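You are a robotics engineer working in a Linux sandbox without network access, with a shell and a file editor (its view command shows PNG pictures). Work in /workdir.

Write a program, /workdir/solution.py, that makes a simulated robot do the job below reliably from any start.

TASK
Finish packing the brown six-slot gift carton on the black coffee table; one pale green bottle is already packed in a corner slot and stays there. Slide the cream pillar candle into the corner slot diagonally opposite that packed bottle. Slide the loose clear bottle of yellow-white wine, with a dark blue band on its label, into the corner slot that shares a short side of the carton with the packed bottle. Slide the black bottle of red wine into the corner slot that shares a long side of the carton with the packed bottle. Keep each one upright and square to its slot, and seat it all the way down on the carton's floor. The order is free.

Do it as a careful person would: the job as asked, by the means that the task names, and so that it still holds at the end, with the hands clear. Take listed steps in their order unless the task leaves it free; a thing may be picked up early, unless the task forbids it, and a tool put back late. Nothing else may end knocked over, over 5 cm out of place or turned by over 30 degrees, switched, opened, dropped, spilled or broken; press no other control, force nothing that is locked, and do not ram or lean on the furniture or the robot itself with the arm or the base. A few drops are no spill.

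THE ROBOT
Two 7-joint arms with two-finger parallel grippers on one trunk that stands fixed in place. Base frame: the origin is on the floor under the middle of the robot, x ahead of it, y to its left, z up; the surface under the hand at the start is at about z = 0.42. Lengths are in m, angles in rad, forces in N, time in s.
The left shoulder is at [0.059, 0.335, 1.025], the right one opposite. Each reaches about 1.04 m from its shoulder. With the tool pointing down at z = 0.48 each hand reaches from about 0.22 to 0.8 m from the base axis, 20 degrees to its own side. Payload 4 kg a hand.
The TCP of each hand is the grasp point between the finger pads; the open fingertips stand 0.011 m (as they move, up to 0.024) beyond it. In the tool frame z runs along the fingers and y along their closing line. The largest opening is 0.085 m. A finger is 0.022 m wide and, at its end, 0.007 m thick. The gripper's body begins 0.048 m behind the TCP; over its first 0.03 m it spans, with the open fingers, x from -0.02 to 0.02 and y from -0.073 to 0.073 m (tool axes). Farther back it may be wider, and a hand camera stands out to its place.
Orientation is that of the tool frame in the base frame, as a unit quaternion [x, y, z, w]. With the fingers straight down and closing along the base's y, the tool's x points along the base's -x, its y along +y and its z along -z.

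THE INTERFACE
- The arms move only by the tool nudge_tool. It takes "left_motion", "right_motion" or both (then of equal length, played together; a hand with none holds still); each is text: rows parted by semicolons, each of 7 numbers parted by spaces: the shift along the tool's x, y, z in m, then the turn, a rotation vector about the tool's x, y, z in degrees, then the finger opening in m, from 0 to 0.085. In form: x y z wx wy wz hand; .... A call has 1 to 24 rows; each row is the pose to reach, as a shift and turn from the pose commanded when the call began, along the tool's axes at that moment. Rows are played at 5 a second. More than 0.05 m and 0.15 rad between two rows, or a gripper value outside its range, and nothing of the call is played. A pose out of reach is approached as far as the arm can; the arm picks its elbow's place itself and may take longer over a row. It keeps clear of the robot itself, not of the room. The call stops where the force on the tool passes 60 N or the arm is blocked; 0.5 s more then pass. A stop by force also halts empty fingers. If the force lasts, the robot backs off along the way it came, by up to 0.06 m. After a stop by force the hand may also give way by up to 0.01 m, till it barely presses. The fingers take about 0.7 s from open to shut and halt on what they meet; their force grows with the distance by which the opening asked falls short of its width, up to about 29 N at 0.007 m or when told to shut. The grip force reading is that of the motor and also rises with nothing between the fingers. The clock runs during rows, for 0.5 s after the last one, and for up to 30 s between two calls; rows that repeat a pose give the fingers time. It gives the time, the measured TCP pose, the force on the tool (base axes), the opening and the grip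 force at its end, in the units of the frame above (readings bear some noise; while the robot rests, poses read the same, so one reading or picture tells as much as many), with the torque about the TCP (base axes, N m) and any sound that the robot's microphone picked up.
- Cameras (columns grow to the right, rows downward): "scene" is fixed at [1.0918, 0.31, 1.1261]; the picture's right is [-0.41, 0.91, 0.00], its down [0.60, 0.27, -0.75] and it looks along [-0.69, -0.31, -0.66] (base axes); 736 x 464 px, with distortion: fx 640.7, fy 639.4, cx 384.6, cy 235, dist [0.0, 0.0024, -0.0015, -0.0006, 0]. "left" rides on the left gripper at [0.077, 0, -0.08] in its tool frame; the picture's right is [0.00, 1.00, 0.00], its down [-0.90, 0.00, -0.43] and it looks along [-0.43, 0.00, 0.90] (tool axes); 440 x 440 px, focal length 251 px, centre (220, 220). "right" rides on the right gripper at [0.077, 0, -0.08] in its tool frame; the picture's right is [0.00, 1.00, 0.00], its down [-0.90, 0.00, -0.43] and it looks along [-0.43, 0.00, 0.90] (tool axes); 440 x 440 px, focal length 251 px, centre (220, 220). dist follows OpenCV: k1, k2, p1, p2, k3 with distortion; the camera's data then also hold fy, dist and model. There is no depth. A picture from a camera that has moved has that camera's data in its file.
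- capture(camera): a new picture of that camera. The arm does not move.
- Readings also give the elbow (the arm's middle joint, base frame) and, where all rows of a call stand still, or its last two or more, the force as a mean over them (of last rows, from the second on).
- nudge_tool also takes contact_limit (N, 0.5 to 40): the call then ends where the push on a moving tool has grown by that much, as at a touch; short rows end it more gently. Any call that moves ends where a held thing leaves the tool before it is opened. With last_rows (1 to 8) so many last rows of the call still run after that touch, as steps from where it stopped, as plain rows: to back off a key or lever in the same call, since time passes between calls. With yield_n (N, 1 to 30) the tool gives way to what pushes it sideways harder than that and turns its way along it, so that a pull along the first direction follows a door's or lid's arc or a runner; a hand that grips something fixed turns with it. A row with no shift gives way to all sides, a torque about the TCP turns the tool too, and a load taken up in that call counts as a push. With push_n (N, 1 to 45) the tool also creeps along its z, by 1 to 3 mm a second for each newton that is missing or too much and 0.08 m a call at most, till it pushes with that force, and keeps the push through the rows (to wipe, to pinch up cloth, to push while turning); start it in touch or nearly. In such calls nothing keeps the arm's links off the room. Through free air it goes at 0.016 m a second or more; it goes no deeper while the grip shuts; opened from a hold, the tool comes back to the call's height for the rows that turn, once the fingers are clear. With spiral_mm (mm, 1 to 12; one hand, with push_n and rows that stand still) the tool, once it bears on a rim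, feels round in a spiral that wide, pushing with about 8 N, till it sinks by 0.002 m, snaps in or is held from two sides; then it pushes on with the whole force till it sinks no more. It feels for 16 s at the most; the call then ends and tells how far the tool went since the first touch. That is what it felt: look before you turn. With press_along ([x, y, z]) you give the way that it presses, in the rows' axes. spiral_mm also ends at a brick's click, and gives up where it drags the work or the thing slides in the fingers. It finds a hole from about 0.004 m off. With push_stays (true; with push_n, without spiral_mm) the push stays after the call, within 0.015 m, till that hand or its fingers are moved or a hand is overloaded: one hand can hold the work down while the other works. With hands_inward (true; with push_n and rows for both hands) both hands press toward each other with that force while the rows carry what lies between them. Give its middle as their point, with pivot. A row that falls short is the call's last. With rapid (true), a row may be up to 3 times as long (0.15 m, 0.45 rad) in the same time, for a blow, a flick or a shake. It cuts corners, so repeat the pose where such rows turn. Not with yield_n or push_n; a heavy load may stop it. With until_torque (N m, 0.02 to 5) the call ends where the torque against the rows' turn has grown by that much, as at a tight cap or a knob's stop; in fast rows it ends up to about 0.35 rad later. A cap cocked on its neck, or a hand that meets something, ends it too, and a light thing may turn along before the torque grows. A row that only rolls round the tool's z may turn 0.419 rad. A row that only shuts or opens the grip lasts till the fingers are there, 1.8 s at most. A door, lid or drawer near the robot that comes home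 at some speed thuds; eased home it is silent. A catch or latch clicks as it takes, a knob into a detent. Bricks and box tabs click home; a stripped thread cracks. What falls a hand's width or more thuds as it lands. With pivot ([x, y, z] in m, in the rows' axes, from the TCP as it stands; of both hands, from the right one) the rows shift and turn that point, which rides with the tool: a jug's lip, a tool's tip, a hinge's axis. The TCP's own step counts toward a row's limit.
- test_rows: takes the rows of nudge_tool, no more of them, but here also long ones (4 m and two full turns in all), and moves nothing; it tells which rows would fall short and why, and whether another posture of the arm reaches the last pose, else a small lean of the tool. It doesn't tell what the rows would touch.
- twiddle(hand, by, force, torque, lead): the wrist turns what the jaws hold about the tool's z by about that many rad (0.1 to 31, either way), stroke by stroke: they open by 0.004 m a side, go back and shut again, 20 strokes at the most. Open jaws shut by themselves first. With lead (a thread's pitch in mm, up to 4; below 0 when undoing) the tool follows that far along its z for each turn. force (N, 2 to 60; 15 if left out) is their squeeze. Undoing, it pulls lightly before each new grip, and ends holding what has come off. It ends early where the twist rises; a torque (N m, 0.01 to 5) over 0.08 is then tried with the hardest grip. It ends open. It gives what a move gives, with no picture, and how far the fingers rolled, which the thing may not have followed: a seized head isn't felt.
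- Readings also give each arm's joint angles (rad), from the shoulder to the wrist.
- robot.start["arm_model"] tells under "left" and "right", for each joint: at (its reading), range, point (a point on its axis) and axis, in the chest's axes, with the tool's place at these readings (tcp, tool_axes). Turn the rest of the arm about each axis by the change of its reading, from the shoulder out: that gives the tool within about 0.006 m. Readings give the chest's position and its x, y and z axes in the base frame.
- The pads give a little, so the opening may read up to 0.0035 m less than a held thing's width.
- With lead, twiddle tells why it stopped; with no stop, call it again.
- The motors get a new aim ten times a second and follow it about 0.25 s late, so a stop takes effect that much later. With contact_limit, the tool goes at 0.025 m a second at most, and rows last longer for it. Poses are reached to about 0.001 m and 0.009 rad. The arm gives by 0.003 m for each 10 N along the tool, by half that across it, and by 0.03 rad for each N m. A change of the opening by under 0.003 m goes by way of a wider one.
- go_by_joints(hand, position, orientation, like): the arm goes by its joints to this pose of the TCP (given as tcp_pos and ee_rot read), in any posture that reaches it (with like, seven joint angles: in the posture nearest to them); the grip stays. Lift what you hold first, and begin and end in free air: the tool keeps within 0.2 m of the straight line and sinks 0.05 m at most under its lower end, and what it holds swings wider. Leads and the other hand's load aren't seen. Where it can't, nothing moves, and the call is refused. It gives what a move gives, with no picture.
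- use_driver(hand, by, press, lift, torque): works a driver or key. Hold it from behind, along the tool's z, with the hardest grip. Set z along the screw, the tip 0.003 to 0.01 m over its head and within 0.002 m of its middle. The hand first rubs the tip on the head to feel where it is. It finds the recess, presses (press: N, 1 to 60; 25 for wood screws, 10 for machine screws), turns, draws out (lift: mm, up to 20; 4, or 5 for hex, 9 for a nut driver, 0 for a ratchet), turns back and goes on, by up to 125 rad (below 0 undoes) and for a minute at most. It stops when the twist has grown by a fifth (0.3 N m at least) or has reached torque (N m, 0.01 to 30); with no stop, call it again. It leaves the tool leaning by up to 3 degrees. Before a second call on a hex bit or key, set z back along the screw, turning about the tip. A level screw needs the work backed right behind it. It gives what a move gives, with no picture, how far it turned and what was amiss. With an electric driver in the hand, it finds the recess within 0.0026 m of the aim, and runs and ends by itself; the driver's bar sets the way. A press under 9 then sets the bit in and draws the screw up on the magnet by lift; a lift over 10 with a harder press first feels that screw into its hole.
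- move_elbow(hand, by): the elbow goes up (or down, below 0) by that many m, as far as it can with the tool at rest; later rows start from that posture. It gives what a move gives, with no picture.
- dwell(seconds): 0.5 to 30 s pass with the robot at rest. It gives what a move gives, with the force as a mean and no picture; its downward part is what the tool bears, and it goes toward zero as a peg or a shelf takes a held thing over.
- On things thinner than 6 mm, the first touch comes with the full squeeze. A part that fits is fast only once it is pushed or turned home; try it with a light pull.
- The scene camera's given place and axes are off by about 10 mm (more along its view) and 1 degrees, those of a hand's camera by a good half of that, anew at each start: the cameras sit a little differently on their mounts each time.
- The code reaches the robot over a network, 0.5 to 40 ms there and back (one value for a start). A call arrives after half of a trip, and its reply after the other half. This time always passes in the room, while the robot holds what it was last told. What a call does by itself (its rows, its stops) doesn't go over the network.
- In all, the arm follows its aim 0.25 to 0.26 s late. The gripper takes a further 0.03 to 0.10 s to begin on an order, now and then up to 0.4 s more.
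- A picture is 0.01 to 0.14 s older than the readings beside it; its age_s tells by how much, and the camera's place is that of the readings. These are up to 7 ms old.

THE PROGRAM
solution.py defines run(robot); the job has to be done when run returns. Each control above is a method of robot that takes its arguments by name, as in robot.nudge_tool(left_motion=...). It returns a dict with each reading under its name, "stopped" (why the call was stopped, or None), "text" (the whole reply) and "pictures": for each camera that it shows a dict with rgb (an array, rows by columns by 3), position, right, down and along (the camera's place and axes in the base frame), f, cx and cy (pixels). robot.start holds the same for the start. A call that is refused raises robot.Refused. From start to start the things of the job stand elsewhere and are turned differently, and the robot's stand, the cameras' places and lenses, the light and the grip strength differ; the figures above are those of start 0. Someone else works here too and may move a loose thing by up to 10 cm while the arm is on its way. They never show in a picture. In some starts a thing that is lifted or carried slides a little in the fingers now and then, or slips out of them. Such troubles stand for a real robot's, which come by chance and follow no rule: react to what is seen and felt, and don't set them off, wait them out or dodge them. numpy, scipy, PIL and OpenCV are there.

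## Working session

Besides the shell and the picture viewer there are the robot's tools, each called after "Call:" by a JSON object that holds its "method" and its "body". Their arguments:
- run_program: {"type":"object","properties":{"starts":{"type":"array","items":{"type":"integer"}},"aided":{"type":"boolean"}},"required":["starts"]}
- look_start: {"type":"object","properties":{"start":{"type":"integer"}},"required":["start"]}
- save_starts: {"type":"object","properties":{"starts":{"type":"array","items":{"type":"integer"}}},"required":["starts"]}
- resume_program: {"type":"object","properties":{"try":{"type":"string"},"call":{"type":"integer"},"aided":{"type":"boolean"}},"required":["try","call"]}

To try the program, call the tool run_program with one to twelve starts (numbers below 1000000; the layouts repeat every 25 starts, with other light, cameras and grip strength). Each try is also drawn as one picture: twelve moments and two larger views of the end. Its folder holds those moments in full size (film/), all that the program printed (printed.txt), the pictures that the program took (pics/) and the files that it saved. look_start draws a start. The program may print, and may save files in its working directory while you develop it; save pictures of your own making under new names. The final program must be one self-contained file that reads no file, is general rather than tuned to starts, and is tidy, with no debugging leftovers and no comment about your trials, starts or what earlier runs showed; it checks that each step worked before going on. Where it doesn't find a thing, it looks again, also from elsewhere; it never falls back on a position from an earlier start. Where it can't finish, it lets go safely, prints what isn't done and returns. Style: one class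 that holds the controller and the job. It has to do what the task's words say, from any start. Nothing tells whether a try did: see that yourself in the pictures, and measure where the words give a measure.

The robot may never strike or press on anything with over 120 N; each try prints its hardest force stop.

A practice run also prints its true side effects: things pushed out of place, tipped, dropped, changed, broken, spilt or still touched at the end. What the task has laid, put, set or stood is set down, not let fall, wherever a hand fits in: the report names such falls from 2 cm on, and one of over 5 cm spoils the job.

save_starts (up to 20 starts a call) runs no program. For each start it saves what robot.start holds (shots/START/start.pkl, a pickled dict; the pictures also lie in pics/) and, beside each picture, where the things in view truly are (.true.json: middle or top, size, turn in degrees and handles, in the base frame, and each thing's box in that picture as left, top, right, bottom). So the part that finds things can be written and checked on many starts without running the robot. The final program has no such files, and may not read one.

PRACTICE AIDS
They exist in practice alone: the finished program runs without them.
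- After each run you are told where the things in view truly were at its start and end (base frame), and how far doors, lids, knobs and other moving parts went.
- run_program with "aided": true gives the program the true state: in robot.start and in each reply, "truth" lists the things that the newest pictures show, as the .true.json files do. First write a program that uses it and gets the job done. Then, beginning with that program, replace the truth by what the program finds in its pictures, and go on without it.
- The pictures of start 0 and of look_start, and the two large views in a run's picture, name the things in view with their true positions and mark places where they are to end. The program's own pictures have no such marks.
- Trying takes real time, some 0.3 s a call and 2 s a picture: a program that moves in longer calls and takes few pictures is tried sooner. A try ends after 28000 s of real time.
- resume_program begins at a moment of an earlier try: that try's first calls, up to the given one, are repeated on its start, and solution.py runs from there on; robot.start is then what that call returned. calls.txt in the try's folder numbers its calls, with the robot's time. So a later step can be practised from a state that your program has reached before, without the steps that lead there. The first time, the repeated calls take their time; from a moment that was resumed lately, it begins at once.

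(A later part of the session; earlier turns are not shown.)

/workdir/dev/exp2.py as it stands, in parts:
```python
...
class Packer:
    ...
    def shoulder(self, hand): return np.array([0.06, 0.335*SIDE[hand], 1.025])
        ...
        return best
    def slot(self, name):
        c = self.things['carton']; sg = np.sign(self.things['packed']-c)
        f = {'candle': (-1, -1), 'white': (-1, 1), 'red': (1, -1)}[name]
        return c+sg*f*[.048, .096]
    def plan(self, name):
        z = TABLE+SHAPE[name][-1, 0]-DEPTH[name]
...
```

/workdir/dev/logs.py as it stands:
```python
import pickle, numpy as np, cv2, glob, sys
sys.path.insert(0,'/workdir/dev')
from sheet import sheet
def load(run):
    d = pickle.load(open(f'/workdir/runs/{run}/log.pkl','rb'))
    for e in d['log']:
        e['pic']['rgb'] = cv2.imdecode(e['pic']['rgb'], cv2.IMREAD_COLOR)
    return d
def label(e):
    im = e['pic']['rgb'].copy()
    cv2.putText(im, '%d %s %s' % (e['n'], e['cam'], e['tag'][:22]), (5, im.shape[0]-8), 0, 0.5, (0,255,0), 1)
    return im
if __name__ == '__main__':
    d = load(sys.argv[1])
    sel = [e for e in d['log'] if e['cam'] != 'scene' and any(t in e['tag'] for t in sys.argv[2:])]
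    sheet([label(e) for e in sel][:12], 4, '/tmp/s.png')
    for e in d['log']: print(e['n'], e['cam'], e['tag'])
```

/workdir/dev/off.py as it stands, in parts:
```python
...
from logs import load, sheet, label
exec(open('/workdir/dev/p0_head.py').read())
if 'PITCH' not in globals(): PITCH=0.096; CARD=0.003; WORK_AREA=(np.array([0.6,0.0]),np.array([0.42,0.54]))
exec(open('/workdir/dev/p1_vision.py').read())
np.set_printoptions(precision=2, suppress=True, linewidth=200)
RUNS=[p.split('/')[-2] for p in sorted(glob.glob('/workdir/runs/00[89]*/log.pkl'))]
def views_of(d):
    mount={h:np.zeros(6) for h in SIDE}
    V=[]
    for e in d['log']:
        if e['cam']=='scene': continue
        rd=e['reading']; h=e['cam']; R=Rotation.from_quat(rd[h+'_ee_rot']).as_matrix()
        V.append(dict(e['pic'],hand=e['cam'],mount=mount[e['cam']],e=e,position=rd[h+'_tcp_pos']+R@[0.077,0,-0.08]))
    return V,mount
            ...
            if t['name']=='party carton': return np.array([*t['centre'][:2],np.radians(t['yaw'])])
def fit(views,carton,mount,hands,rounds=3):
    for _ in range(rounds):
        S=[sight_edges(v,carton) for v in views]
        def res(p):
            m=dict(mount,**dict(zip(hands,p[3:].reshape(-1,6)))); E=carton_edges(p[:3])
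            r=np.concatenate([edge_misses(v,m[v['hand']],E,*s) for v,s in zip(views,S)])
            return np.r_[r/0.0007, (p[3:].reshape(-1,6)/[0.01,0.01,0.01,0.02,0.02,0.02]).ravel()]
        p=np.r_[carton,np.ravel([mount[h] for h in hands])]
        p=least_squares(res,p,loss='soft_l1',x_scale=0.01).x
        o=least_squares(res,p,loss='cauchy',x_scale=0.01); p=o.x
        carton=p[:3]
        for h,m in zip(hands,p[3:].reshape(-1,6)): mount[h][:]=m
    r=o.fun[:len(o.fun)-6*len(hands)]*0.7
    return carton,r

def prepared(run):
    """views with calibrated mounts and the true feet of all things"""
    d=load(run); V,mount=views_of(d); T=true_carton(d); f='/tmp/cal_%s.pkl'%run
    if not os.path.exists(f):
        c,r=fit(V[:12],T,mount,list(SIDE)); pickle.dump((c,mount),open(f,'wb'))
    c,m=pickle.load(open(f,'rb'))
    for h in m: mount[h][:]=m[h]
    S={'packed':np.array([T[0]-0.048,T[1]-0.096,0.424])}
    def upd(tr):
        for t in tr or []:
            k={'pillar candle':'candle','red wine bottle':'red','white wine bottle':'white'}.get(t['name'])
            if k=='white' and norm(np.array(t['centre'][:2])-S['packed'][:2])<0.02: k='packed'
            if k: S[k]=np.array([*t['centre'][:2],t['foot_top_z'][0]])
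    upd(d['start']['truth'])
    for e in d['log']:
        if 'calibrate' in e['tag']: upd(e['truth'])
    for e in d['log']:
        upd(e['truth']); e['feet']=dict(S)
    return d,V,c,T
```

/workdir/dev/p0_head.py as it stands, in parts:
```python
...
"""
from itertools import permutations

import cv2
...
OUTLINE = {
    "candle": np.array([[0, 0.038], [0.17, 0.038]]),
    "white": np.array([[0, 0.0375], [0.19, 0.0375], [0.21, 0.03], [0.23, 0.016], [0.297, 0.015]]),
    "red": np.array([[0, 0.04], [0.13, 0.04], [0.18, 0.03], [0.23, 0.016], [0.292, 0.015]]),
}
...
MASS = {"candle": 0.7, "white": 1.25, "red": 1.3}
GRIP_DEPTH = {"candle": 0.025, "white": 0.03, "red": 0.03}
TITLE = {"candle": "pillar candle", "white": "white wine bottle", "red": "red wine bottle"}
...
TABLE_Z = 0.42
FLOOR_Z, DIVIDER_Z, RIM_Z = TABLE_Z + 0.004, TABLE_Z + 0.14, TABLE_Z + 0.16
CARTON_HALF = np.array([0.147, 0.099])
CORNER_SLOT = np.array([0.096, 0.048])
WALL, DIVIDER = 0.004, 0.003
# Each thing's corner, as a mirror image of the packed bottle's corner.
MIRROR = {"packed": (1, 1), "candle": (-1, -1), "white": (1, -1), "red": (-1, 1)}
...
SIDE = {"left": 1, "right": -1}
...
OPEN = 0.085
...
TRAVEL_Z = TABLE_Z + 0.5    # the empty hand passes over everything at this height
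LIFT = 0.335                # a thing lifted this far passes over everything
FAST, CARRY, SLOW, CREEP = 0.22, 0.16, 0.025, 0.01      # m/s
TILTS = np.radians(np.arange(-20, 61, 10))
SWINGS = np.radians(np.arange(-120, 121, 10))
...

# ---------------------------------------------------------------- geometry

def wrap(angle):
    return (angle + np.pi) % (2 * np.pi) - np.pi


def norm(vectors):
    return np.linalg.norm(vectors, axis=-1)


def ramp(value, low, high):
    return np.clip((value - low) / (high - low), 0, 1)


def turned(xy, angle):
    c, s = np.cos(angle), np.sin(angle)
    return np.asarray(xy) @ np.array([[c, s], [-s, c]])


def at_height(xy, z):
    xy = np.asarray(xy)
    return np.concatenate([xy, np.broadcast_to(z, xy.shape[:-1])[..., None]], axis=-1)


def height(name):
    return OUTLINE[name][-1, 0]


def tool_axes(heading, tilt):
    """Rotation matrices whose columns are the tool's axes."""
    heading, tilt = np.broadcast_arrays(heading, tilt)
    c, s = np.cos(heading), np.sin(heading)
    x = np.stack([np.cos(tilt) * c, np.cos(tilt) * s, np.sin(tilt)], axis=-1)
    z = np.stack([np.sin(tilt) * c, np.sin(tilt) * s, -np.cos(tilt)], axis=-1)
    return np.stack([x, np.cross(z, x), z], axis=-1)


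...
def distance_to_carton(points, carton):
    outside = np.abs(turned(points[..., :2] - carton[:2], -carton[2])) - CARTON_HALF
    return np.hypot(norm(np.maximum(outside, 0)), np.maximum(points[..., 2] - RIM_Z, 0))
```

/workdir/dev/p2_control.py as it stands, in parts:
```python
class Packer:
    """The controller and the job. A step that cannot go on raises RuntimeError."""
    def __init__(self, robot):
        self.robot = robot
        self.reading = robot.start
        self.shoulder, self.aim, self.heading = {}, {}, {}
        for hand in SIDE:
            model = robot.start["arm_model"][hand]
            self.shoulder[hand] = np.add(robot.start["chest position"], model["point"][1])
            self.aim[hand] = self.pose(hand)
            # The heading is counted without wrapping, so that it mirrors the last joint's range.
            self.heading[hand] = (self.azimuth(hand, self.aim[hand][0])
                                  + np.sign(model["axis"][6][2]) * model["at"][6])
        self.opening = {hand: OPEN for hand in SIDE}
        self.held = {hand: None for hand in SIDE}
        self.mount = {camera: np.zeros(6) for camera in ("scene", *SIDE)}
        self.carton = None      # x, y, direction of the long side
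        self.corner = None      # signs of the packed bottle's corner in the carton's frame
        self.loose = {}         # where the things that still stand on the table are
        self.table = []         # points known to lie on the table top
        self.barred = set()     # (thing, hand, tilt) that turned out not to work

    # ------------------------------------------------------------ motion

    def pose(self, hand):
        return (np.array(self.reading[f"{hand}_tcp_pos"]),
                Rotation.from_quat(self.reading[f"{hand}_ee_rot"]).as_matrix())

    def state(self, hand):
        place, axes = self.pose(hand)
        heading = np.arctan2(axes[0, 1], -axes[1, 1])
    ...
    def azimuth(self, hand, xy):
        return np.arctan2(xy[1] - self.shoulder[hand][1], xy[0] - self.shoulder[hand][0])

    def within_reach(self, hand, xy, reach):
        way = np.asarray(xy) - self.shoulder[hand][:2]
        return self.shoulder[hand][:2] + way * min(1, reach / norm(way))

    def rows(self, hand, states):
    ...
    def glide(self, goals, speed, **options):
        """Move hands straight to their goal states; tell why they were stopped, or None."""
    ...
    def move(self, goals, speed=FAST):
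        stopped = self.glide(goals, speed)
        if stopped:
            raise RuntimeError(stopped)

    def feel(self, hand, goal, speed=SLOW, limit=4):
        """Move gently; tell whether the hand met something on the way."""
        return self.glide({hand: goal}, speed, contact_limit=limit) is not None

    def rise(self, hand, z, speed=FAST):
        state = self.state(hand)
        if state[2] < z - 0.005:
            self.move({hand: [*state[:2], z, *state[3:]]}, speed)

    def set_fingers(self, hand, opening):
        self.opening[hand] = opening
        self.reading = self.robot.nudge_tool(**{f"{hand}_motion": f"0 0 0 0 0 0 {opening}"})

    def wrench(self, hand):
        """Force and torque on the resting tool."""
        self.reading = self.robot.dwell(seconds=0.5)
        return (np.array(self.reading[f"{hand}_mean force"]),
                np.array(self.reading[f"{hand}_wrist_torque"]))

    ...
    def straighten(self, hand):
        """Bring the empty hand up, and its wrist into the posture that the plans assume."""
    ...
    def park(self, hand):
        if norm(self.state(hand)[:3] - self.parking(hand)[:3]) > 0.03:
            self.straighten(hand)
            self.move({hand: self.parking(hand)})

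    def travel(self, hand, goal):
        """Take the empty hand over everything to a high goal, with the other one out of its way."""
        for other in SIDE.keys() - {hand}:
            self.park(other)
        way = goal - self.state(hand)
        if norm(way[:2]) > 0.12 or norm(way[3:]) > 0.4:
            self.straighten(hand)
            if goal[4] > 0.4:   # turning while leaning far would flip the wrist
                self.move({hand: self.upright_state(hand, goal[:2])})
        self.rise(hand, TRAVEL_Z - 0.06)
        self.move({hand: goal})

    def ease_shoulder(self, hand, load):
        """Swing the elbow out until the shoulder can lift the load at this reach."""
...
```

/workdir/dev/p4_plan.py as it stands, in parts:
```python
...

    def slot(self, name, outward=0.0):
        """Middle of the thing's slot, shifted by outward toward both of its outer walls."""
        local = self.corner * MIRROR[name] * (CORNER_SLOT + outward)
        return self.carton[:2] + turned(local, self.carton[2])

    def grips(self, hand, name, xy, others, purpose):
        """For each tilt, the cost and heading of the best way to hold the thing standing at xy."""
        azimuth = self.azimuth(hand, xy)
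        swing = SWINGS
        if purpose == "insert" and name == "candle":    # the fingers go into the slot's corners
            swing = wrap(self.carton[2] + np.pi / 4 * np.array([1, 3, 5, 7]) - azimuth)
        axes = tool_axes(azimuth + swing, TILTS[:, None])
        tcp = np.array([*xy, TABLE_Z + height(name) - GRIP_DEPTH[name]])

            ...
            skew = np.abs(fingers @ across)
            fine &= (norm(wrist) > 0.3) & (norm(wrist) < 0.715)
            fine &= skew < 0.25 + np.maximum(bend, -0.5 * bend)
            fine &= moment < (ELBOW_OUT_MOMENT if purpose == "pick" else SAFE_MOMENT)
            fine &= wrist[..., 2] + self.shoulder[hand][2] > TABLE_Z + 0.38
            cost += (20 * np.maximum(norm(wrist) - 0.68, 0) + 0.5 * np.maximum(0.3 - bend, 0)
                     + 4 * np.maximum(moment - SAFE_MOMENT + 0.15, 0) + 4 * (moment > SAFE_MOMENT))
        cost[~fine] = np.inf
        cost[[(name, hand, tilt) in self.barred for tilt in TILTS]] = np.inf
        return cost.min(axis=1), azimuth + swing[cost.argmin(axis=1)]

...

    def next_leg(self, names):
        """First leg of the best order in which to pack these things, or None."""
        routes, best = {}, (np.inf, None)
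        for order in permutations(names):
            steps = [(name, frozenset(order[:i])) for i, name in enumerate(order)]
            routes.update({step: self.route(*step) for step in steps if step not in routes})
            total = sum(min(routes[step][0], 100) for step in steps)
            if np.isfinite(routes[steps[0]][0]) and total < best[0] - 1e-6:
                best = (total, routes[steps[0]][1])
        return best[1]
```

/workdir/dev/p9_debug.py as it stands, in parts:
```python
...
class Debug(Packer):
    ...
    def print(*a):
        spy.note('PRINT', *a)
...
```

View /tmp/s.png

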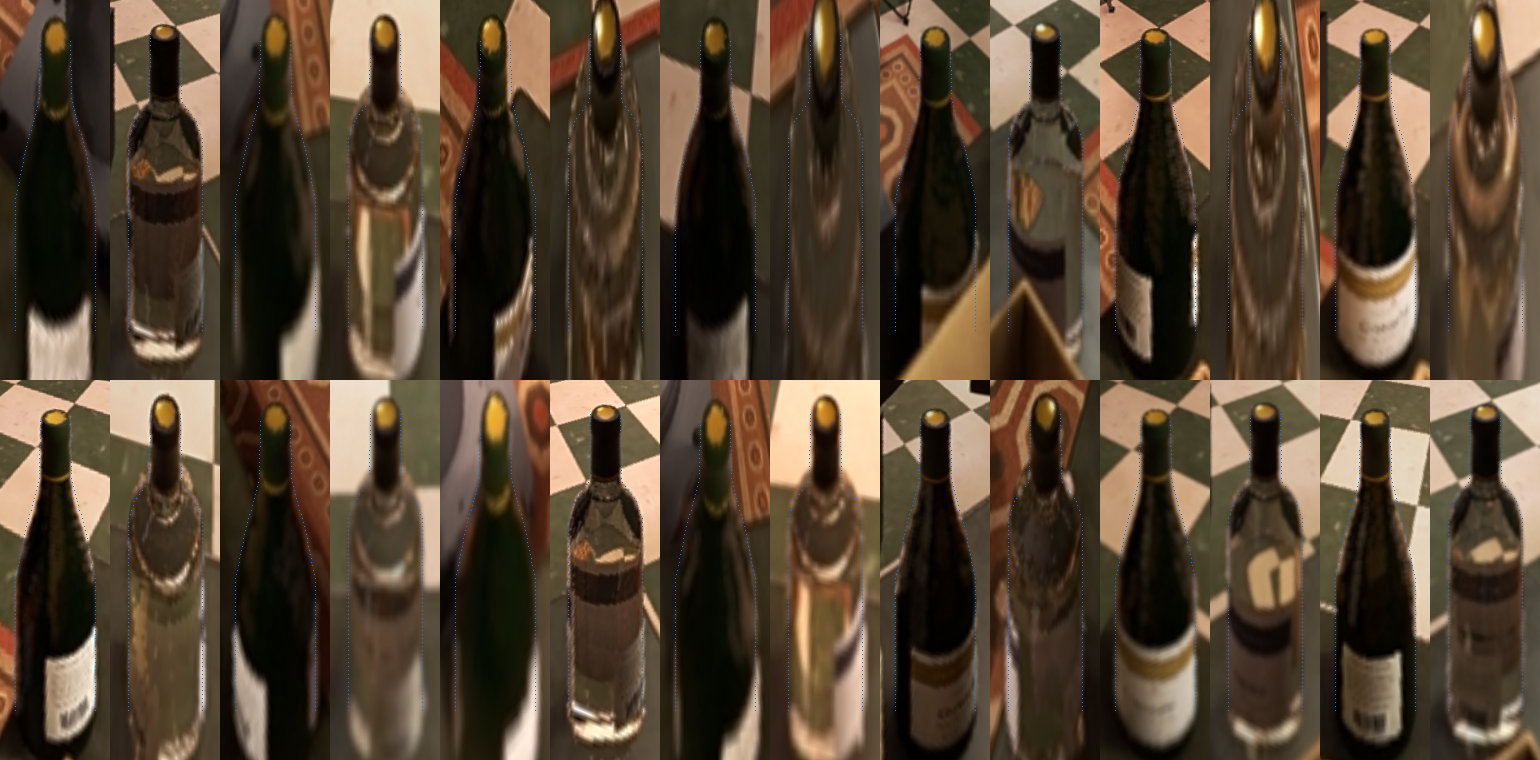

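```bash
cd /workdir && cp -r dev dev_aided && python - <<'EOF'
s=open('dev/p0_head.py').read()
s=s.replace('''from itertools import permutations
''','''from collections import Counter
from itertools import permutations
''')
s=s.replace('"candle": 0.025','"candle": 0.023')
s=s.replace('''CORNER_SLOT = np.array([0.096, 0.048])
WALL, DIVIDER = 0.004, 0.003
''','''PITCH, CARD = 0.096, 0.003  # from slot to slot, and the thickness of walls and dividers
''')
s=s.replace('''TILTS = np.radians(np.arange(-20, 61, 10))''','''TILTS = np.radians(np.arange(-10, 61, 10))''')
s=s.replace('''

# ---------------------------------------------------------------- geometry
''','''
# Where things are looked for (middle and half size), and from where (x, y outward, tilt).
WORK_AREA = np.array([0.6, 0.0]), np.array([0.42, 0.54])
LOOKOUTS = (0.48, 0.17, 0.0), (0.7, 0.2, 0.38), (0.6, 0.01, 0.38), (0.4, -0.03, 0.1)
LOOKOUT_Z = TABLE_Z + 0.68


# ---------------------------------------------------------------- geometry
''')
s=s.replace('''def tool_axes(''','''def grid_around(xy, half, step):
    x, y = (np.arange(-size, size + step / 2, step) for size in np.broadcast_to(half, 2))
    return np.stack(np.meshgrid(x, y, indexing="ij"), axis=-1) + xy


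def tool_axes(''')
open('dev/p0_head.py','w').write(s)

s=open('dev/p2_control.py').read()
a=s.index('        self.shoulder, self.aim'); b=s.index('    # ------------------------------------------------------------ motion')
s=s[:a]+'''        self.shoulder, self.aim, self.heading, self.eye = {}, {}, {}, {}
        for hand in SIDE:
            model = robot.start["arm_model"][hand]
            place, axes = self.aim[hand] = self.pose(hand)
            self.shoulder[hand] = np.add(robot.start["chest position"], model["point"][1])
            self.eye[hand] = (robot.start["pictures"][hand]["position"] - place) @ axes
            # The heading is counted without wrapping, so that it mirrors the last joint's range.
            self.heading[hand] = (self.azimuth(hand, place)
                                  + np.sign(model["axis"][6][2]) * model["at"][6])
        self.opening = dict.fromkeys(SIDE, OPEN)
        self.held = dict.fromkeys(SIDE)
        self.mount = {hand: np.zeros(6) for hand in SIDE}
        self.carton = None          # x, y, direction of the long side
        self.corner = None          # signs of the packed bottle's corner in the carton's frame
        self.loose = {}             # where the things that still stand on the table are
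        self.done = set()           # the things that were seen standing in their slots
        self.table = []             # points known to lie on the table top
        self.doubted = []           # places that have already caused a new look over the table
        self.failures = Counter()   # by (thing, hand, tilt)

'''+s[b:]
open('dev/p2_control.py','w').write(s)

s=open('dev/p4_plan.py').read()
a=s.index('    def slot('); b=s.index('    def grips(')
s=s[:a]+'''    def slot(self, name):
        local = self.corner * MIRROR[name] * [PITCH, PITCH / 2]
        return self.carton[:2] + turned(local, self.carton[2])

'''+s[b:]
s=s.replace('''        cost[[(name, hand, tilt) in self.barred for tilt in TILTS]] = np.inf
''','''        cost += [[0.3 * self.failures[name, hand, tilt] ** 2] for tilt in TILTS]
''')
s=s.replace('''    def next_leg(self, names):
        """First leg of the best order in which to pack these things, or None."""
        routes, best = {}, (np.inf, None)
        for order in permutations(names):
''','''    def next_leg(self):
        """First leg of the best order in which to pack the loose things, or None."""
        failed = Counter(name for name, _, _ in self.failures.elements())
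        names = [name for name in MASS if name in self.loose and failed[name] < 8]
        routes, best = {}, (np.inf, None)
        for order in filter(None, permutations(names)):
''')
open('dev/p4_plan.py','w').write(s)
EOF
cat > dev/p1_vision.py <<'EOF'


# ---------------------------------------------------------------- pictures
# A view is a hand camera's picture. Its "mount" tells how that camera sits off its given place,
# as a shift and a turn in its own axes; all views of one camera share that array.

def camera_frame(view, mount):
    axes = np.array([view["right"], view["down"], view["along"]])
    return view["position"] + mount[:3] @ axes, Rotation.from_rotvec(mount[3:]).as_matrix() @ axes


def project(view, points):
    """Places in the picture, counted from its centre in focal lengths."""
    place, axes = camera_frame(view, view["mount"])
    rays = (points - place) @ axes.T
    return rays[..., :2] / np.maximum(rays[..., 2:], 1e-3)


def colours(view, points):
    pixels = np.float32(view["f"] * project(view, points) + [view["cx"], view["cy"]])
    found = cv2.remap(np.float32(view["rgb"]), pixels.reshape(len(points), -1, 2), None,
                      cv2.INTER_LINEAR, borderMode=cv2.BORDER_REPLICATE)
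    return found.reshape(points.shape)


def in_sight(view, points, feet=None):
    """Which points the picture shows, clear of the fingers and of things with their feet there."""
    column, row = np.moveaxis(project(view, points), -1, 0)
    width = np.where(row < 0.14, 0.83, 0 if view["holding"] else 0.32)
    clear = (np.abs(column) < width) & (row > -0.83) & (row < 0.62)
    place = camera_frame(view, view["mount"])[0]
    for name, foot in (feet or {}).items():
        levels = np.linspace(0, height(name), 30)
        share = (foot[2] + levels - place[2]) / (points[..., 2:] - place[2])
        passing = place[:2] + share[..., None] * (points[..., None, :2] - place[:2])
        inside = norm(passing - foot[:2]) < np.interp(levels, *OUTLINE[name].T) + 0.005
        clear &= ~(inside & (share < 1)).any(axis=-1)
    return clear


def carton_edges(carton):
    """Middles, normals and the normals' axis numbers of short pieces of the card's top edges."""
    pieces = []
    for axis, dividers in enumerate(([-PITCH / 2, PITCH / 2], [0])):
        wall, length = CARTON_HALF[axis] - CARD / 2, PITCH * (2 + axis)
        lines = [(-wall, RIM_Z), (wall, RIM_Z)] + [(across, DIVIDER_Z) for across in dividers]
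        pieces += [(*np.roll([across, along], axis), z, axis) for across, z in lines
                   for along in np.arange(PITCH / 8, length, PITCH / 4) - length / 2]
    pieces = np.array(pieces)
    axis = pieces[:, 3].astype(int)
    return (at_height(carton[:2] + turned(pieces[:, :2], carton[2]), pieces[:, 2]),
            at_height(turned(np.eye(2)[axis], carton[2]), 0), axis)


def search_carton(views):
    """Rough pose of the grid of thin bright lines that walls and dividers make from above."""
    step = 0.003
    grid = grid_around(*WORK_AREA, step)
    lines = {}
    for z in (RIM_Z, DIVIDER_Z):
        total, count = np.zeros((2, *grid.shape[:2]), np.float32)
        for view in views:
            red = np.log(colours(view, at_height(grid, z))[..., 0] + 30)
            ridge = np.minimum(red - ndimage.grey_opening(red, size=5), 0.3)
            seen = in_sight(view, at_height(grid, z))
            total += seen * (ndimage.gaussian_filter(ridge, 1) - ndimage.gaussian_filter(ridge, 5))
            count += seen
        lines[z] = total / np.maximum(count, 2)
    best = (-np.inf, None)
    for turn in np.radians(np.arange(0, 180, 2)):
        middles = carton_edges(np.array([0, 0, turn]))[0]
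        score = np.zeros(grid.shape[:2])
        for z, picture in lines.items():
            pattern = np.zeros((121, 121), np.float32)
            pattern[tuple(np.rint(middles[middles[:, 2] == z, :2] / step + 60).astype(int).T)] = 1
            score += cv2.filter2D(picture, -1, pattern, borderType=cv2.BORDER_CONSTANT)
        if score.max() > best[0]:
            best = (score.max(), np.array([*grid.reshape(-1, 2)[score.argmax()], turn]))
    return best[1]


def sight_edges(view, carton, feet):
    """Which pieces of the carton's edges the view shows, and the rays to them in its own axes."""
    middles, normals, axis = carton_edges(carton)
    step = 0.00025
    offsets = np.arange(-0.036, 0.036, step)
    across = middles[:, None] + offsets[:, None] * normals[:, None]
    along = np.cross(normals, [0, 0, 1])[:, None, None] * np.linspace(-0.008, 0.008, 7)[:, None]
    profiles = colours(view, across[:, :, None] + along)[..., 0].mean(axis=2)
    slopes = ndimage.gaussian_filter1d(profiles, 0.0008 / step, order=1)
    # The card's edge is brighter than what lies on either side of it.
    half = round(CARD / 2 / step)
    sides = np.maximum([np.roll(slopes, half, axis=1), -np.roll(slopes, -half, axis=1)], 0)
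    strength = np.sqrt(sides + 0.2).sum(axis=0)
    seen = in_sight(view, middles, feet)
    for parallel in (axis == 0, axis == 1):
        votes = ndimage.gaussian_filter1d(strength[parallel & seen].sum(axis=0), 0.001 / step)
        strength[parallel] *= np.abs(offsets - offsets[votes.argmax()]) < 0.006
    found = across[np.arange(len(across)), strength.argmax(axis=1)]
    place, axes = camera_frame(view, view["mount"])
    return seen, (found[seen] - place) @ axes.T


def fit_carton(views, carton, feet=None, mounts=None):
    """The carton's exact pose and the share of its edges that bear it out.

    Given the cameras' mounts by hand, it fits and updates those as well.
    """
    mounts = mounts or {}

    def misses(values):
        middles, normals, _ = carton_edges(values[:3])
        tried = dict(zip(mounts, values[3:].reshape(-1, 6)))
        parts = [mount / np.repeat([0.01, 0.02], 3) for mount in tried.values()]
        for view, (seen, rays) in zip(views, sightings):
            place, axes = camera_frame(view, tried.get(view["hand"], view["mount"]))
            rays = rays @ axes
            hits = place + rays * (middles[seen, 2:] - place[2]) / rays[:, 2:]
            parts.append(((hits - middles[seen]) * normals[seen]).sum(axis=1) / 0.0007)
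        return np.concatenate(parts)

    values = np.concatenate([carton, *mounts.values()])
    for loss in ("soft_l1", "soft_l1", "cauchy"):
        sightings = [sight_edges(view, values[:3], feet) for view in views]
        if sum(seen.sum() for seen, _ in sightings) < 12:
            return carton, 0.0
        values = least_squares(misses, values, loss=loss, x_scale=0.01).x
        for mount, fitted in zip(mounts.values(), values[3:].reshape(-1, 6)):
            mount[:] = fitted
    return values[:3], np.mean(np.abs(misses(values)) < 2)


def likeness(view, name, tops):
    """How much the picture looks like the thing's top at each of these places, from 0 to 1."""
    def ring(*radii):
        return sum(colours(view, tops[:, None] + radius * SPOKES) for radius in radii) / len(radii)

    if name == "candle":    # a pale disc; on the camera's side it merges with the wall below it
        inner, outer = ring(0.033, 0.0355)[..., 2], ring(0.0385, 0.041)[..., 2]
        outline = (tops - view["position"]) @ SPOKES.T > -OUTLINE[name][0, 1]
        contrast = np.tanh(3 * (inner - outer) / (inner + outer + 10))
        contrast = np.maximum(contrast, -0.6 * contrast)
        red, green, blue = ring(0.02).mean(axis=1).T
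        return ((contrast * outline).sum(axis=1) / outline.sum(axis=1)
                * ramp(green, 30, 80) * ramp(blue / (red + 1), 0.42, 0.55))
    # A bottle's top is a gold spot on a dark capsule.
    spot = ring(0.006, 0.009)
    inner, outer = (np.maximum(rgb @ [1, 1, -1.6], 0) for rgb in (spot, ring(0.011, 0.013)))
    contrast = np.tanh(2.5 * (inner - outer) / (inner + outer + 20))
    red, green, blue = np.median(spot, axis=1).T
    return (np.maximum(contrast.mean(axis=1) - 0.5 * contrast.std(axis=1), 0)
            * ramp((green - blue) / (red + 10), 0.15, 0.3))


def find_tops(views, name, xy, half, least):
    """The places around xy, best first, where the views agree that such a thing stands."""
    grid = grid_around(xy, half, 0.003).reshape(-1, 2)
    tops = at_height(grid, TABLE_Z + height(name))
    total, count = np.zeros((2, len(grid)))
    for view in views:
        seen = np.flatnonzero(in_sight(view, tops))
        count[seen] += 1
        for first in range(0, len(seen), 8000):
            part = seen[first:first + 8000]
            total[part] += likeness(view, name, tops[part])
    scores = total / np.maximum(count, min(len(views), 2))
    places = []
    while scores.max() > least:
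        places.append(grid[scores.argmax()])
        scores[norm(grid - places[-1]) < 0.06] = 0
    return places


def best_top(view, name, tops):
    """Likeness and place of the best match among closely spaced places for the thing's top."""
    tops = tops.reshape(-1, 3)
    scores = likeness(view, name, tops)
    near = norm(tops - tops[scores.argmax()]) < 0.008
    weights = near * np.maximum(scores - 0.8 * scores.max(), 1e-9)
    return scores.max(), weights @ tops / weights.sum()


def glass_shade(views, xy):
    """How bright the shoulder of the bottle at xy is."""
    shades = []
    for view in views:
        if in_sight(view, at_height(xy, TABLE_Z + height("red"))):
            toward = view["position"][:2] - xy
            facing = SPOKES[SPOKES[:, :2] @ toward >= 0.6 * norm(toward)]
            levels = at_height(np.tile(xy, (4, 1)), TABLE_Z + np.linspace(0.15, 0.18, 4))
            shades.append(np.median(colours(view, levels[:, None] + 0.03 * facing)[..., 0]))
    return np.median(shades) if shades else DARK_GLASS
EOF
cat > dev/p3_see.py <<'EOF'

    # ------------------------------------------------------------ seeing

    def look(self, hand):
        """A view from the hand's camera, placed by the hand's own reading once it is at rest."""
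        self.reading = self.robot.dwell(seconds=0.5)
        place, axes = self.pose(hand)
        view = dict(self.robot.capture(camera=hand)["pictures"][hand], hand=hand,
                    mount=self.mount[hand], position=place + axes @ self.eye[hand],
                    holding=self.held[hand] is not None)
        if "dist" in view:
            lens, ideal = (np.array([[view["f"], 0, view["cx"]], [0, f, view["cy"]], [0, 0, 1]])
                           for f in (view["fy"], view["f"]))
            view["rgb"] = cv2.undistort(view["rgb"], lens, np.array(view["dist"]), None, ideal)
        return view

    def tour(self, hand, states):
        """Views from these high states, or from as near to them as the arm gets."""
        self.make_way(hand)
        self.straighten(hand)
        views = []
        for state in states:
            self.glide({hand: state}, FAST)
            views.append(self.look(hand))
        return views

    def feet(self):
        """Where the foot of each thing is thought to be."""
        feet = {name: at_height(xy, TABLE_Z) for name, xy in self.loose.items()}
        feet.update({name: at_height(self.slot(name), FLOOR_Z) for name in {"packed", *self.done}})
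        feet.update({held["name"]: self.held_foot(hand) for hand, held in self.held.items() if held})
        return feet

    def in_carton(self, xy):
        return distance_to_carton(at_height(xy, RIM_Z), self.carton) == 0

    def find_carton(self, views):
        """Find the carton and, the first time, calibrate both cameras on it; tell if that worked."""
        carton, mounts = search_carton(views), None
        if self.carton is None:
            mounts = self.mount
            for hand, side in SIDE.items():
                mounts[hand][:] = 0
                xy = self.within_reach(hand, carton[:2], 0.66)
                headings = self.azimuth(hand, xy) + side * np.array([1.7, 0, -1.7])
                views = views + self.tour(hand, [[*xy, RIM_Z + 0.29, turn, 0] for turn in headings])
        else:   # the carton looks the same from both ends: keep counting from the same one
            carton[2] = self.carton[2] + wrap(2 * (carton[2] - self.carton[2])) / 2
        carton, share = fit_carton(views, carton, mounts=mounts)
        if share < 0.65:
            return False
        self.carton = carton
        self.table += list(carton[:2] + turned(CARTON_HALF * list(MIRROR.values()), carton[2]))
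        return True

    def find_things(self, views):
        """Find out what stands where; tell whether everything is accounted for."""
        bottles = find_tops(views, "white", *WORK_AREA, 0.38)[:3]
        candles = find_tops(views, "candle", *WORK_AREA, 0.55)[:1]
        if self.corner is None:
            packed = [turned(xy - self.carton[:2], -self.carton[2])
                      for xy in bottles if self.in_carton(xy)]
            if len(packed) != 1 or abs(packed[0][0]) < PITCH / 2:
                return False
            self.corner = np.sign(packed[0])
        self.done = {name for name in MASS for xy in (candles if name == "candle" else bottles)
                     if norm(xy - self.slot(name)) < 0.02}
        bottles = sorted((glass_shade(views, xy), *xy) for xy in bottles if not self.in_carton(xy))
        names = [name for name in ("red", "white") if name not in self.done]
        if len(bottles) == 1 and bottles[0][0] > DARK_GLASS:
            names.reverse()
        self.loose = {name: np.array(xy) for name, (_, *xy) in zip(names, bottles)}
        self.loose.update({"candle": xy for xy in candles if not self.in_carton(xy)})
        for xy in self.loose.values():
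            self.table += list(xy + 0.04 * SPOKES[:, :2])
        return len(self.done) + len(self.loose) == len(MASS)

    def survey(self):
        """Look over the whole table and find everything anew, from other places if need be."""
        for attempt in range(3):
            views = []
            for hand in ("right", "left"):
                side = SIDE[hand]
                views += self.tour(hand, [
                    [x, side * (y + 0.08 * attempt), LOOKOUT_Z - 0.02 * attempt,
                     -0.35 * side * attempt, tilt] for x, y, tilt in LOOKOUTS])
            found = self.find_carton(views)
            if found and self.find_things(views):
                return
        if not found or self.corner is None:
            raise RuntimeError("the carton with the packed bottle was not found")

    def pinpoint(self, view, name, xy, foot_z):
        """The exact place of the thing that should be standing near xy."""
        tops = at_height(grid_around(xy, 0.022, 0.001), foot_z + height(name))
        score, top = best_top(view, name, tops)
        if score < 0.5 or norm(top[:2] - xy) > 0.015:
            raise RuntimeError(f"the {TITLE[name]} is not seen where it should stand")
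        return top[:2]

    def check_surroundings(self, view, xy):
        """Make sure that the view shows no loose thing gone from its place, and none new at xy."""
        feet = self.feet()
        known = np.array([foot[:2] for foot in feet.values() if foot[2] <= FLOOR_Z])
        odd = [place for name, least in (("white", 0.65), ("candle", 0.75))
               for place in find_tops([view], name, xy, 0.15, least)
               if norm(known - place).min() > 0.02]
        for name, place in self.loose.items():
            top = TABLE_Z + height(name)
            rim = at_height(place, top) + OUTLINE[name][-1, 1] * SPOKES
            others = {other: foot for other, foot in feet.items() if other != name}
            tops = at_height(grid_around(place, 0.01, 0.002), top)
            if in_sight(view, rim, others).all() and best_top(view, name, tops)[0] < 0.3:
                odd.append(place)
        if any(all(norm(place - old) > 0.01 for old in self.doubted) for place in odd):
            self.doubted += odd
            raise RuntimeError("something on the table seems to have been moved")

    def follow_carton(self, view):
        """Bring the carton's pose up to date, if the view shows enough of it."""
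        middles, _, axis = carton_edges(self.carton)
        if np.bincount(axis[in_sight(view, middles, self.feet())], minlength=2).min() >= 10:
            carton, share = fit_carton([view], self.carton, self.feet())
            if share < 0.65:
                raise RuntimeError("the carton is not seen where it stood")
            self.carton = carton
EOF
cat > dev/p5_job.py <<'EOF'

    # ------------------------------------------------------------ handling

    def holding_state(self, hand, xy, foot_z, heading):
        """The state that puts the held thing's foot at this place."""
        held = self.held[hand]
        return np.array([*xy - turned(held["offset"], heading), foot_z + held["hang"],
                         heading, held["tilt"]])

    def held_foot(self, hand):
        held, state = self.held[hand], self.state(hand)
        return state[:3] + at_height(turned(held["offset"], state[3]), -held["hang"])

    def bears(self, hand):
        """Whether the resting hand carries the weight of the thing that it grips."""
        return -self.wrench(hand)[0][2] > 0.7 * 9.81 * MASS[self.held[hand]["name"]]

    def check_grip(self, hand):
        name = self.held[hand]["name"]
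        if abs(self.reading[f"{hand}_finger_gap"] - 2 * OUTLINE[name][-1, 1]) > 0.007:
            raise RuntimeError(f"the {TITLE[name]} is not in the fingers")

    def check_lifted(self, hand):
        """Make sure that the thing hangs in the fingers, and still deep enough to be carried."""
        name = self.held[hand]["name"]
        self.check_grip(hand)
        if not self.bears(hand):
            raise RuntimeError(f"the hand does not bear the {TITLE[name]}")
        view = self.look(hand)
        top = self.held_foot(hand) + [0, 0, height(name)]
        places = grid_around(top[:2], 0.001 if name == "candle" else 0.004, 0.001)
        tops = np.array([at_height(places, top[2] - z) for z in np.arange(-0.006, 0.05, 0.0015)])
        score, seen = best_top(view, name, tops)
        slide = top[2] - seen[2]
        if score > 0.5 and slide > 0.016:
            raise RuntimeError(f"the {TITLE[name]} has slid by {1000 * slide:.0f} mm")

    def pick(self, leg):
        """Grip the thing near its top and lift it over everything."""
        name, hand, posture = leg["name"], leg["hand"], (leg["pick"], leg["tilt"])
        top = TABLE_Z + height(name)
        grip_z, near_z, clear_z = top - GRIP_DEPTH[name], top + 0.045, TABLE_Z + 0.33
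        self.travel(hand, np.array([*self.loose[name], TRAVEL_Z, *posture]))
        view = self.look(hand)
        xy = self.pinpoint(view, name, self.loose[name], TABLE_Z)
        self.check_surroundings(view, xy)

        target = self.slot(name) if leg["spot"] is None else leg["spot"]
        way = np.array([[*xy, z, *posture] for z in (grip_z, grip_z + LIFT)]
                       + [[*target, z, leg["place"], leg["tilt"]] for z in (grip_z + LIFT, grip_z)])
        answer = self.robot.test_rows(**{f"{hand}_motion": self.rows(hand, way)})["text"]
        if "fall short" in answer:
            raise RuntimeError(f"the {hand} arm does not reach all the way")

        self.move({hand: [*xy, max(near_z, clear_z), *posture]})
        if near_z < clear_z and self.feel(hand, [*xy, near_z, *posture]):
            raise RuntimeError(f"the hand met something over the {TITLE[name]}")
        self.ease_shoulder(hand, MASS[name])
        xy = self.pinpoint(self.look(hand), name, xy, TABLE_Z)
        if norm(xy - self.state(hand)[:2]) > 0.002:
            self.move({hand: [*xy, near_z, *posture]}, SLOW)
        if self.feel(hand, [*xy, grip_z, *posture]):
            raise RuntimeError(f"the fingers met something beside the {TITLE[name]}")

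        self.set_fingers(hand, 0)
        state = self.state(hand)
        # The fingers centre the thing along their closing line, but not across it.
        self.held[hand] = dict(name=name, hang=state[2] - TABLE_Z, tilt=state[4], source=state,
                               offset=turned(xy - state[:2], -state[3]) * [1, 0])
        del self.loose[name]
        self.check_grip(hand)
        for lift, speed in ((0.05, 0.06), (LIFT, CARRY)):
            self.rise(hand, grip_z + lift, speed)
            self.check_lifted(hand)

    def lower(self, hand, goal, speed, limit):
        """Lower the held thing gently toward the goal; tell whether something bears it first."""
        for _ in range(8):
            if not self.feel(hand, goal, speed, limit):
                return False
            # A jerk in the fingers stops the hand too; only a real touch pushes back for good.
            self.check_grip(hand)
            self.glide({hand: self.state(hand) - [0, 0, 0.0025, 0, 0]}, CREEP)
            if not self.bears(hand):
                self.check_grip(hand)
                return True
        raise RuntimeError(f"the {TITLE[self.held[hand]['name']]} keeps catching on something")

    def enter_slot(self, hand, xy, heading):
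        """Lower the held thing's foot past rim and dividers, moving off any edge that it meets."""
        name, hang = self.held[hand]["name"], self.held[hand]["hang"]
        self.move({hand: self.holding_state(hand, xy, RIM_Z + 0.045, heading)}, CARRY)
        for _ in range(6):
            if not self.lower(hand, self.holding_state(hand, xy, DIVIDER_Z - 0.02, heading), 0.02, 3):
                return xy
            force, torque = self.wrench(hand)
            above = self.state(hand) + [0, 0, 0.01, 0, 0]
            self.move({hand: above}, SLOW)
            force, torque = np.subtract((force, torque), self.wrench(hand))
            edge = np.array([-torque[1], torque[0]]) - hang * force[:2]
            step = -0.004 * edge / max(norm(edge), 0.05)
            self.move({hand: above + [*step, 0, 0, 0]}, SLOW)
            xy = xy + step
        raise RuntimeError(f"the {TITLE[name]} does not go into its slot")

    def set_down(self, hand, xy, floor_z, heading):
        """Lower the held thing till the floor bears it, then let go and draw the hand up."""
        name = self.held[hand]["name"]
        seat = self.holding_state(hand, xy, floor_z, heading)
        borne = (self.state(hand)[2] > seat[2] + 0.025
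                 and self.lower(hand, seat + [0, 0, 0.02, 0, 0], SLOW, 4)
                 or self.lower(hand, seat - [0, 0, 0.012, 0, 0], CREEP, 6 * MASS[name]))
        # A thing that has slid in the fingers lands early, but by less than the grip is deep.
        if not borne or self.state(hand)[2] > seat[2] + GRIP_DEPTH[name] + 0.03:
            raise RuntimeError(f"the {TITLE[name]} does not come to rest on its floor")
        self.let_go(hand)

    def let_go(self, hand):
        self.set_fingers(hand, OPEN)
        self.held[hand] = None
        if self.state(hand)[2] < TABLE_Z + 0.33:
            self.rise(hand, self.state(hand)[2] + 0.06, 0.06)
        self.rise(hand, TRAVEL_Z - 0.06)

    def stand(self, hand, xy, heading):
        """Stand the held thing on the table, from straight above."""
        low = self.holding_state(hand, xy, RIM_Z + 0.06, heading)
        if self.state(hand)[2] > low[2]:
            self.move({hand: low}, CARRY)
        self.set_down(hand, xy, TABLE_Z, heading)

    def bring_over(self, hand, xy, heading):
        over = self.holding_state(hand, xy, TABLE_Z + LIFT, heading)
        self.rise(hand, over[2], CARRY)
        self.move({hand: over}, CARRY)
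        self.check_grip(hand)

    def insert(self, hand, heading):
        """Slide the held thing into its slot, down to the carton's floor."""
        name = self.held[hand]["name"]
        for _ in range(3):
            slot, turn = self.slot(name), self.carton[2]
            self.bring_over(hand, slot, heading)
            self.follow_carton(self.look(hand))
            heading += self.carton[2] - turn
            if norm(self.slot(name) - slot) < 0.006:
                break
        else:
            raise RuntimeError("the carton does not stay in its place")
        self.set_down(hand, self.enter_slot(hand, self.slot(name), heading), FLOOR_Z, heading)

    def carry(self, leg):
        """Take a thing to its slot or to a spot on the table, and see that it stands there."""
        name, hand, spot = leg["name"], leg["hand"], leg["spot"]
        self.pick(leg)
        if spot is None:
            self.insert(hand, leg["place"])
            view = self.look(hand)
            self.pinpoint(view, name, self.slot(name), FLOOR_Z)
            self.done.add(name)
            self.follow_carton(view)
        else:
            self.bring_over(hand, spot, leg["place"])
            self.check_surroundings(self.look(hand), spot)
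            self.stand(hand, spot, leg["place"])
            self.loose[name] = self.pinpoint(self.look(hand), name, spot, TABLE_Z)

    def put_back(self, hand):
        """Stand what the hand still holds where it was taken from, and bring the hand up, open."""
        held = self.held[hand]
        if held and self.reading[f"{hand}_finger_gap"] > 0.015:
            heading = held["source"][3]
            xy = held["source"][:2] + turned(held["offset"], heading)
            if norm(self.held_foot(hand)[:2] - xy) > 0.02:
                self.bring_over(hand, xy, heading)
            if self.bears(hand):
                self.stand(hand, xy, heading)
        if self.opening[hand] < OPEN or self.state(hand)[2] < TRAVEL_Z - 0.1:
            self.let_go(hand)

    def free_hands(self):
        """Leave both hands empty; as a last resort, lower the load where it is."""
        for hand in SIDE:
            if not any(self.attempt(self.put_back, hand) for _ in range(3)) and self.held[hand]:
                xy, heading = self.held_foot(hand)[:2], self.state(hand)[3]
                self.lower(hand, self.holding_state(hand, xy, TABLE_Z - 0.01, heading), SLOW, 4)
                self.let_go(hand)

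    # ------------------------------------------------------------ the job

    def attempt(self, step, *arguments):
        """Take a step; tell whether it worked, and print why not."""
        try:
            step(*arguments)
        except (RuntimeError, self.robot.Refused) as trouble:
            print(f"Trouble: {trouble}.")
            return False
        return True

    def pack(self):
        """Carry leg after leg; look over the table anew after any trouble, and at the end."""
        self.survey()
        leg = self.next_leg()
        for _ in range(40):
            if leg is None:
                return
            if self.attempt(self.carry, leg):
                leg = self.next_leg()
                if leg:
                    continue
            else:
                self.failures[leg["name"], leg["hand"], leg["tilt"]] += 1
                self.free_hands()
            self.survey()
            leg = self.next_leg()

    def run(self):
        self.attempt(self.pack)
        self.attempt(self.free_hands)
        for hand in SIDE:
            self.attempt(self.park, hand)
        for name in MASS:
            print(f"The {TITLE[name]} stands in its slot." if name in self.done
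                  else f"Not done: the {TITLE[name]} is not in its slot.")


def run(robot):
    Packer(robot).run()
EOF
python - <<'EOF'
s=open('/workdir/dev/p0_head.py').read()
s=s.replace('''LOOKOUT_Z = TABLE_Z + 0.68
''','''LOOKOUT_Z = TABLE_Z + 0.68
DARK_GLASS = 42             # the black bottle is darker than this, the clear one brighter
SPOKES = np.array([(np.cos(angle), np.sin(angle), 0) for angle in np.arange(20) * np.pi / 10])
''')
open('/workdir/dev/p0_head.py','w').write(s)
s=open('/workdir/dev/p2_control.py').read()
s=s.replace('''    def travel(self, hand, goal):
        """Take the empty hand over everything to a high goal, with the other one out of its way."""
        for other in SIDE.keys() - {hand}:
            self.park(other)
''','''    def make_way(self, hand):
        for other in SIDE.keys() - {hand}:
            self.park(other)

    def travel(self, hand, goal):
        """Take the empty hand over everything to a high goal, with the other one out of its way."""
        self.make_way(hand)
''')
open('/workdir/dev/p2_control.py','w').write(s)
s=open('/workdir/dev/off.py').read()
s=s.replace("e=e,position","e=e,holding=e['held'][h] is not None,position")
a=s.index('def fit('); b=s.index('def prepared')
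s=s[:a]+s[b:]
s=s.replace("c,r=fit(V[:12],T,mount,list(SIDE))","c,r=fit_carton(V[:12],T,mounts=mount)")
s=s.replace("exec(open('/workdir/dev/p1_vision.py').read())","exec(''.join(open('/workdir/dev/%s.py'%f).read() for f in ('p1_vision','p2_control','p3_see','p4_plan','p5_job')))")
open('/workdir/dev/off.py','w').write(s)
EOF
cat > /tmp/t12.py <<'EOF'
exec(open('/workdir/dev/off.py').read())
import types
for run in RUNS:
    d,V,c,T=prepared(run)
    st=dict(d['start'],pictures={h:dict(position=np.zeros(3)) for h in SIDE})
    P=Packer(types.SimpleNamespace(start=st)); P.carton=c
    ok=P.find_things(V[:3]+V[6:9]); F=V[11]['e']['feet']
    out=[]
    for v in V[12:]:
        e=v['e']; name=e['leg']['name']; P.reading=e['reading']; P.held=e['held']; P.carton=c
        P.loose={n:f[:2] for n,f in e['feet'].items() if n!='packed' and f[2]<0.422}
        P.done={n for n,f in e['feet'].items() if n!='packed' and 0.422<f[2]<0.43}
        if e['tag'].startswith(('unch','insert')):
            try: P.check_surroundings(v,e['feet'][name][:2])
            except RuntimeError as x: out.append('ODD %d %s'%(e['n'],P.doubted[-1]))
        if e['tag'] in('insert','pinpoint'):
            M,_,A=carton_edges(c); n=np.bincount(A[in_sight(v,M,P.feet())],minlength=2)
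            c2,sh=fit_carton([v],c,P.feet()); s0=P.slot(name); P.carton=c2
            out.append('%s%d/%d %.2f %.1f'%(e['tag'][0],*n,sh,norm(P.slot(name)-s0)*1000))
    print(run,ok,' | '.join(out))
EOF
rm /tmp/cal_*; python /tmp/t12.py
```

```text
008_start0 True i21/26 1.00 0.5 | p29/32 0.98 0.2 | i24/28 1.00 0.6 | p23/25 1.00 0.5 | p22/26 0.98 0.6 | i17/23 1.00 0.5 | p29/26 1.00 0.4
008_start1 True i8/6 1.00 0.7 | p23/30 1.00 0.6 | i13/12 0.96 0.3 | p19/29 0.98 0.9 | p13/21 1.00 0.5 | i17/21 1.00 0.9 | p29/24 1.00 0.3
008_start3 False i21/27 1.00 0.9 | p27/29 0.98 0.8 | i24/29 1.00 0.8 | p22/26 0.98 0.6 | p22/33 0.93 1.8 | i5/12 1.00 0.7 | p20/25 1.00 1.0
008_start5 False i2/2 0.00 0.0 | p23/27 1.00 0.8 | p6/7 1.00 0.5 | i20/22 0.95 0.5 | p29/24 1.00 0.5 | i20/29 0.98 0.3 | p26/34 1.00 0.4
008_start6 True i0/0 0.00 0.0 | p17/17 1.00 0.8 | i18/25 1.00 0.9 | p25/27 0.98 0.6 | i23/29 1.00 0.7 | p22/26 1.00 0.5
008_start7 False i20/25 1.00 0.6 | p26/28 1.00 0.4 | i0/1 0.00 0.0 | p20/18 1.00 1.5 | i17/17 1.00 0.6 | p17/17 0.97 0.3
009_start10 True i20/24 1.00 0.4 | p27/29 1.00 0.4 | i23/27 1.00 0.5 | p25/32 0.97 0.8 | p4/5 0.00 0.0 | i20/24 0.95 1.1 | p29/26 0.98 0.4
009_start12 True i21/26 1.00 0.5 | p27/29 1.00 0.3 | p21/23 1.00 1.0 | i20/23 1.00 0.7 | p29/29 1.00 0.2 | i22/27 1.00 0.3 | p24/32 1.00 0.2
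009_start14 True i8/11 1.00 0.6 | p23/30 0.98 0.3 | p25/36 0.95 0.5 | i19/22 0.93 0.6 | p26/25 1.00 0.6 | i23/28 0.96 0.2 | p23/31 0.98 0.6
009_start25 True i16/25 1.00 0.3 | p29/31 1.00 0.4 | p19/24 1.00 0.8 | i17/21 1.00 0.8 | p31/26 1.00 0.9 | i22/28 1.00 0.3 | p22/25 1.00 0.5
009_start26 True i10/11 1.00 1.3 | p23/30 1.00 1.1 | i23/30 0.94 1.0
009_start36 True i9/11 1.00 0.7 | p23/30 1.00 0.2 | p9/10 1.00 1.4 | i18/21 1.00 0.7 | p30/24 1.00 0.7 | i13/21 0.94 1.7
009_start8 True i9/11 1.00 0.6 | p24/30 1.00 0.3 | i24/28 1.00 0.3 | p23/26 1.00 0.4 | p15/16 1.00 0.7 | i17/23 1.00 0.2 | p29/25 1.00 0.3
009_start9 True i22/27 1.00 0.3 | p29/30 1.00 0.2 | p28/32 0.93 0.8 | i19/24 1.00 0.3 | p31/28 1.00 0.2 | i23/29 1.00 0.6 | p25/27 0.98 0.3
```

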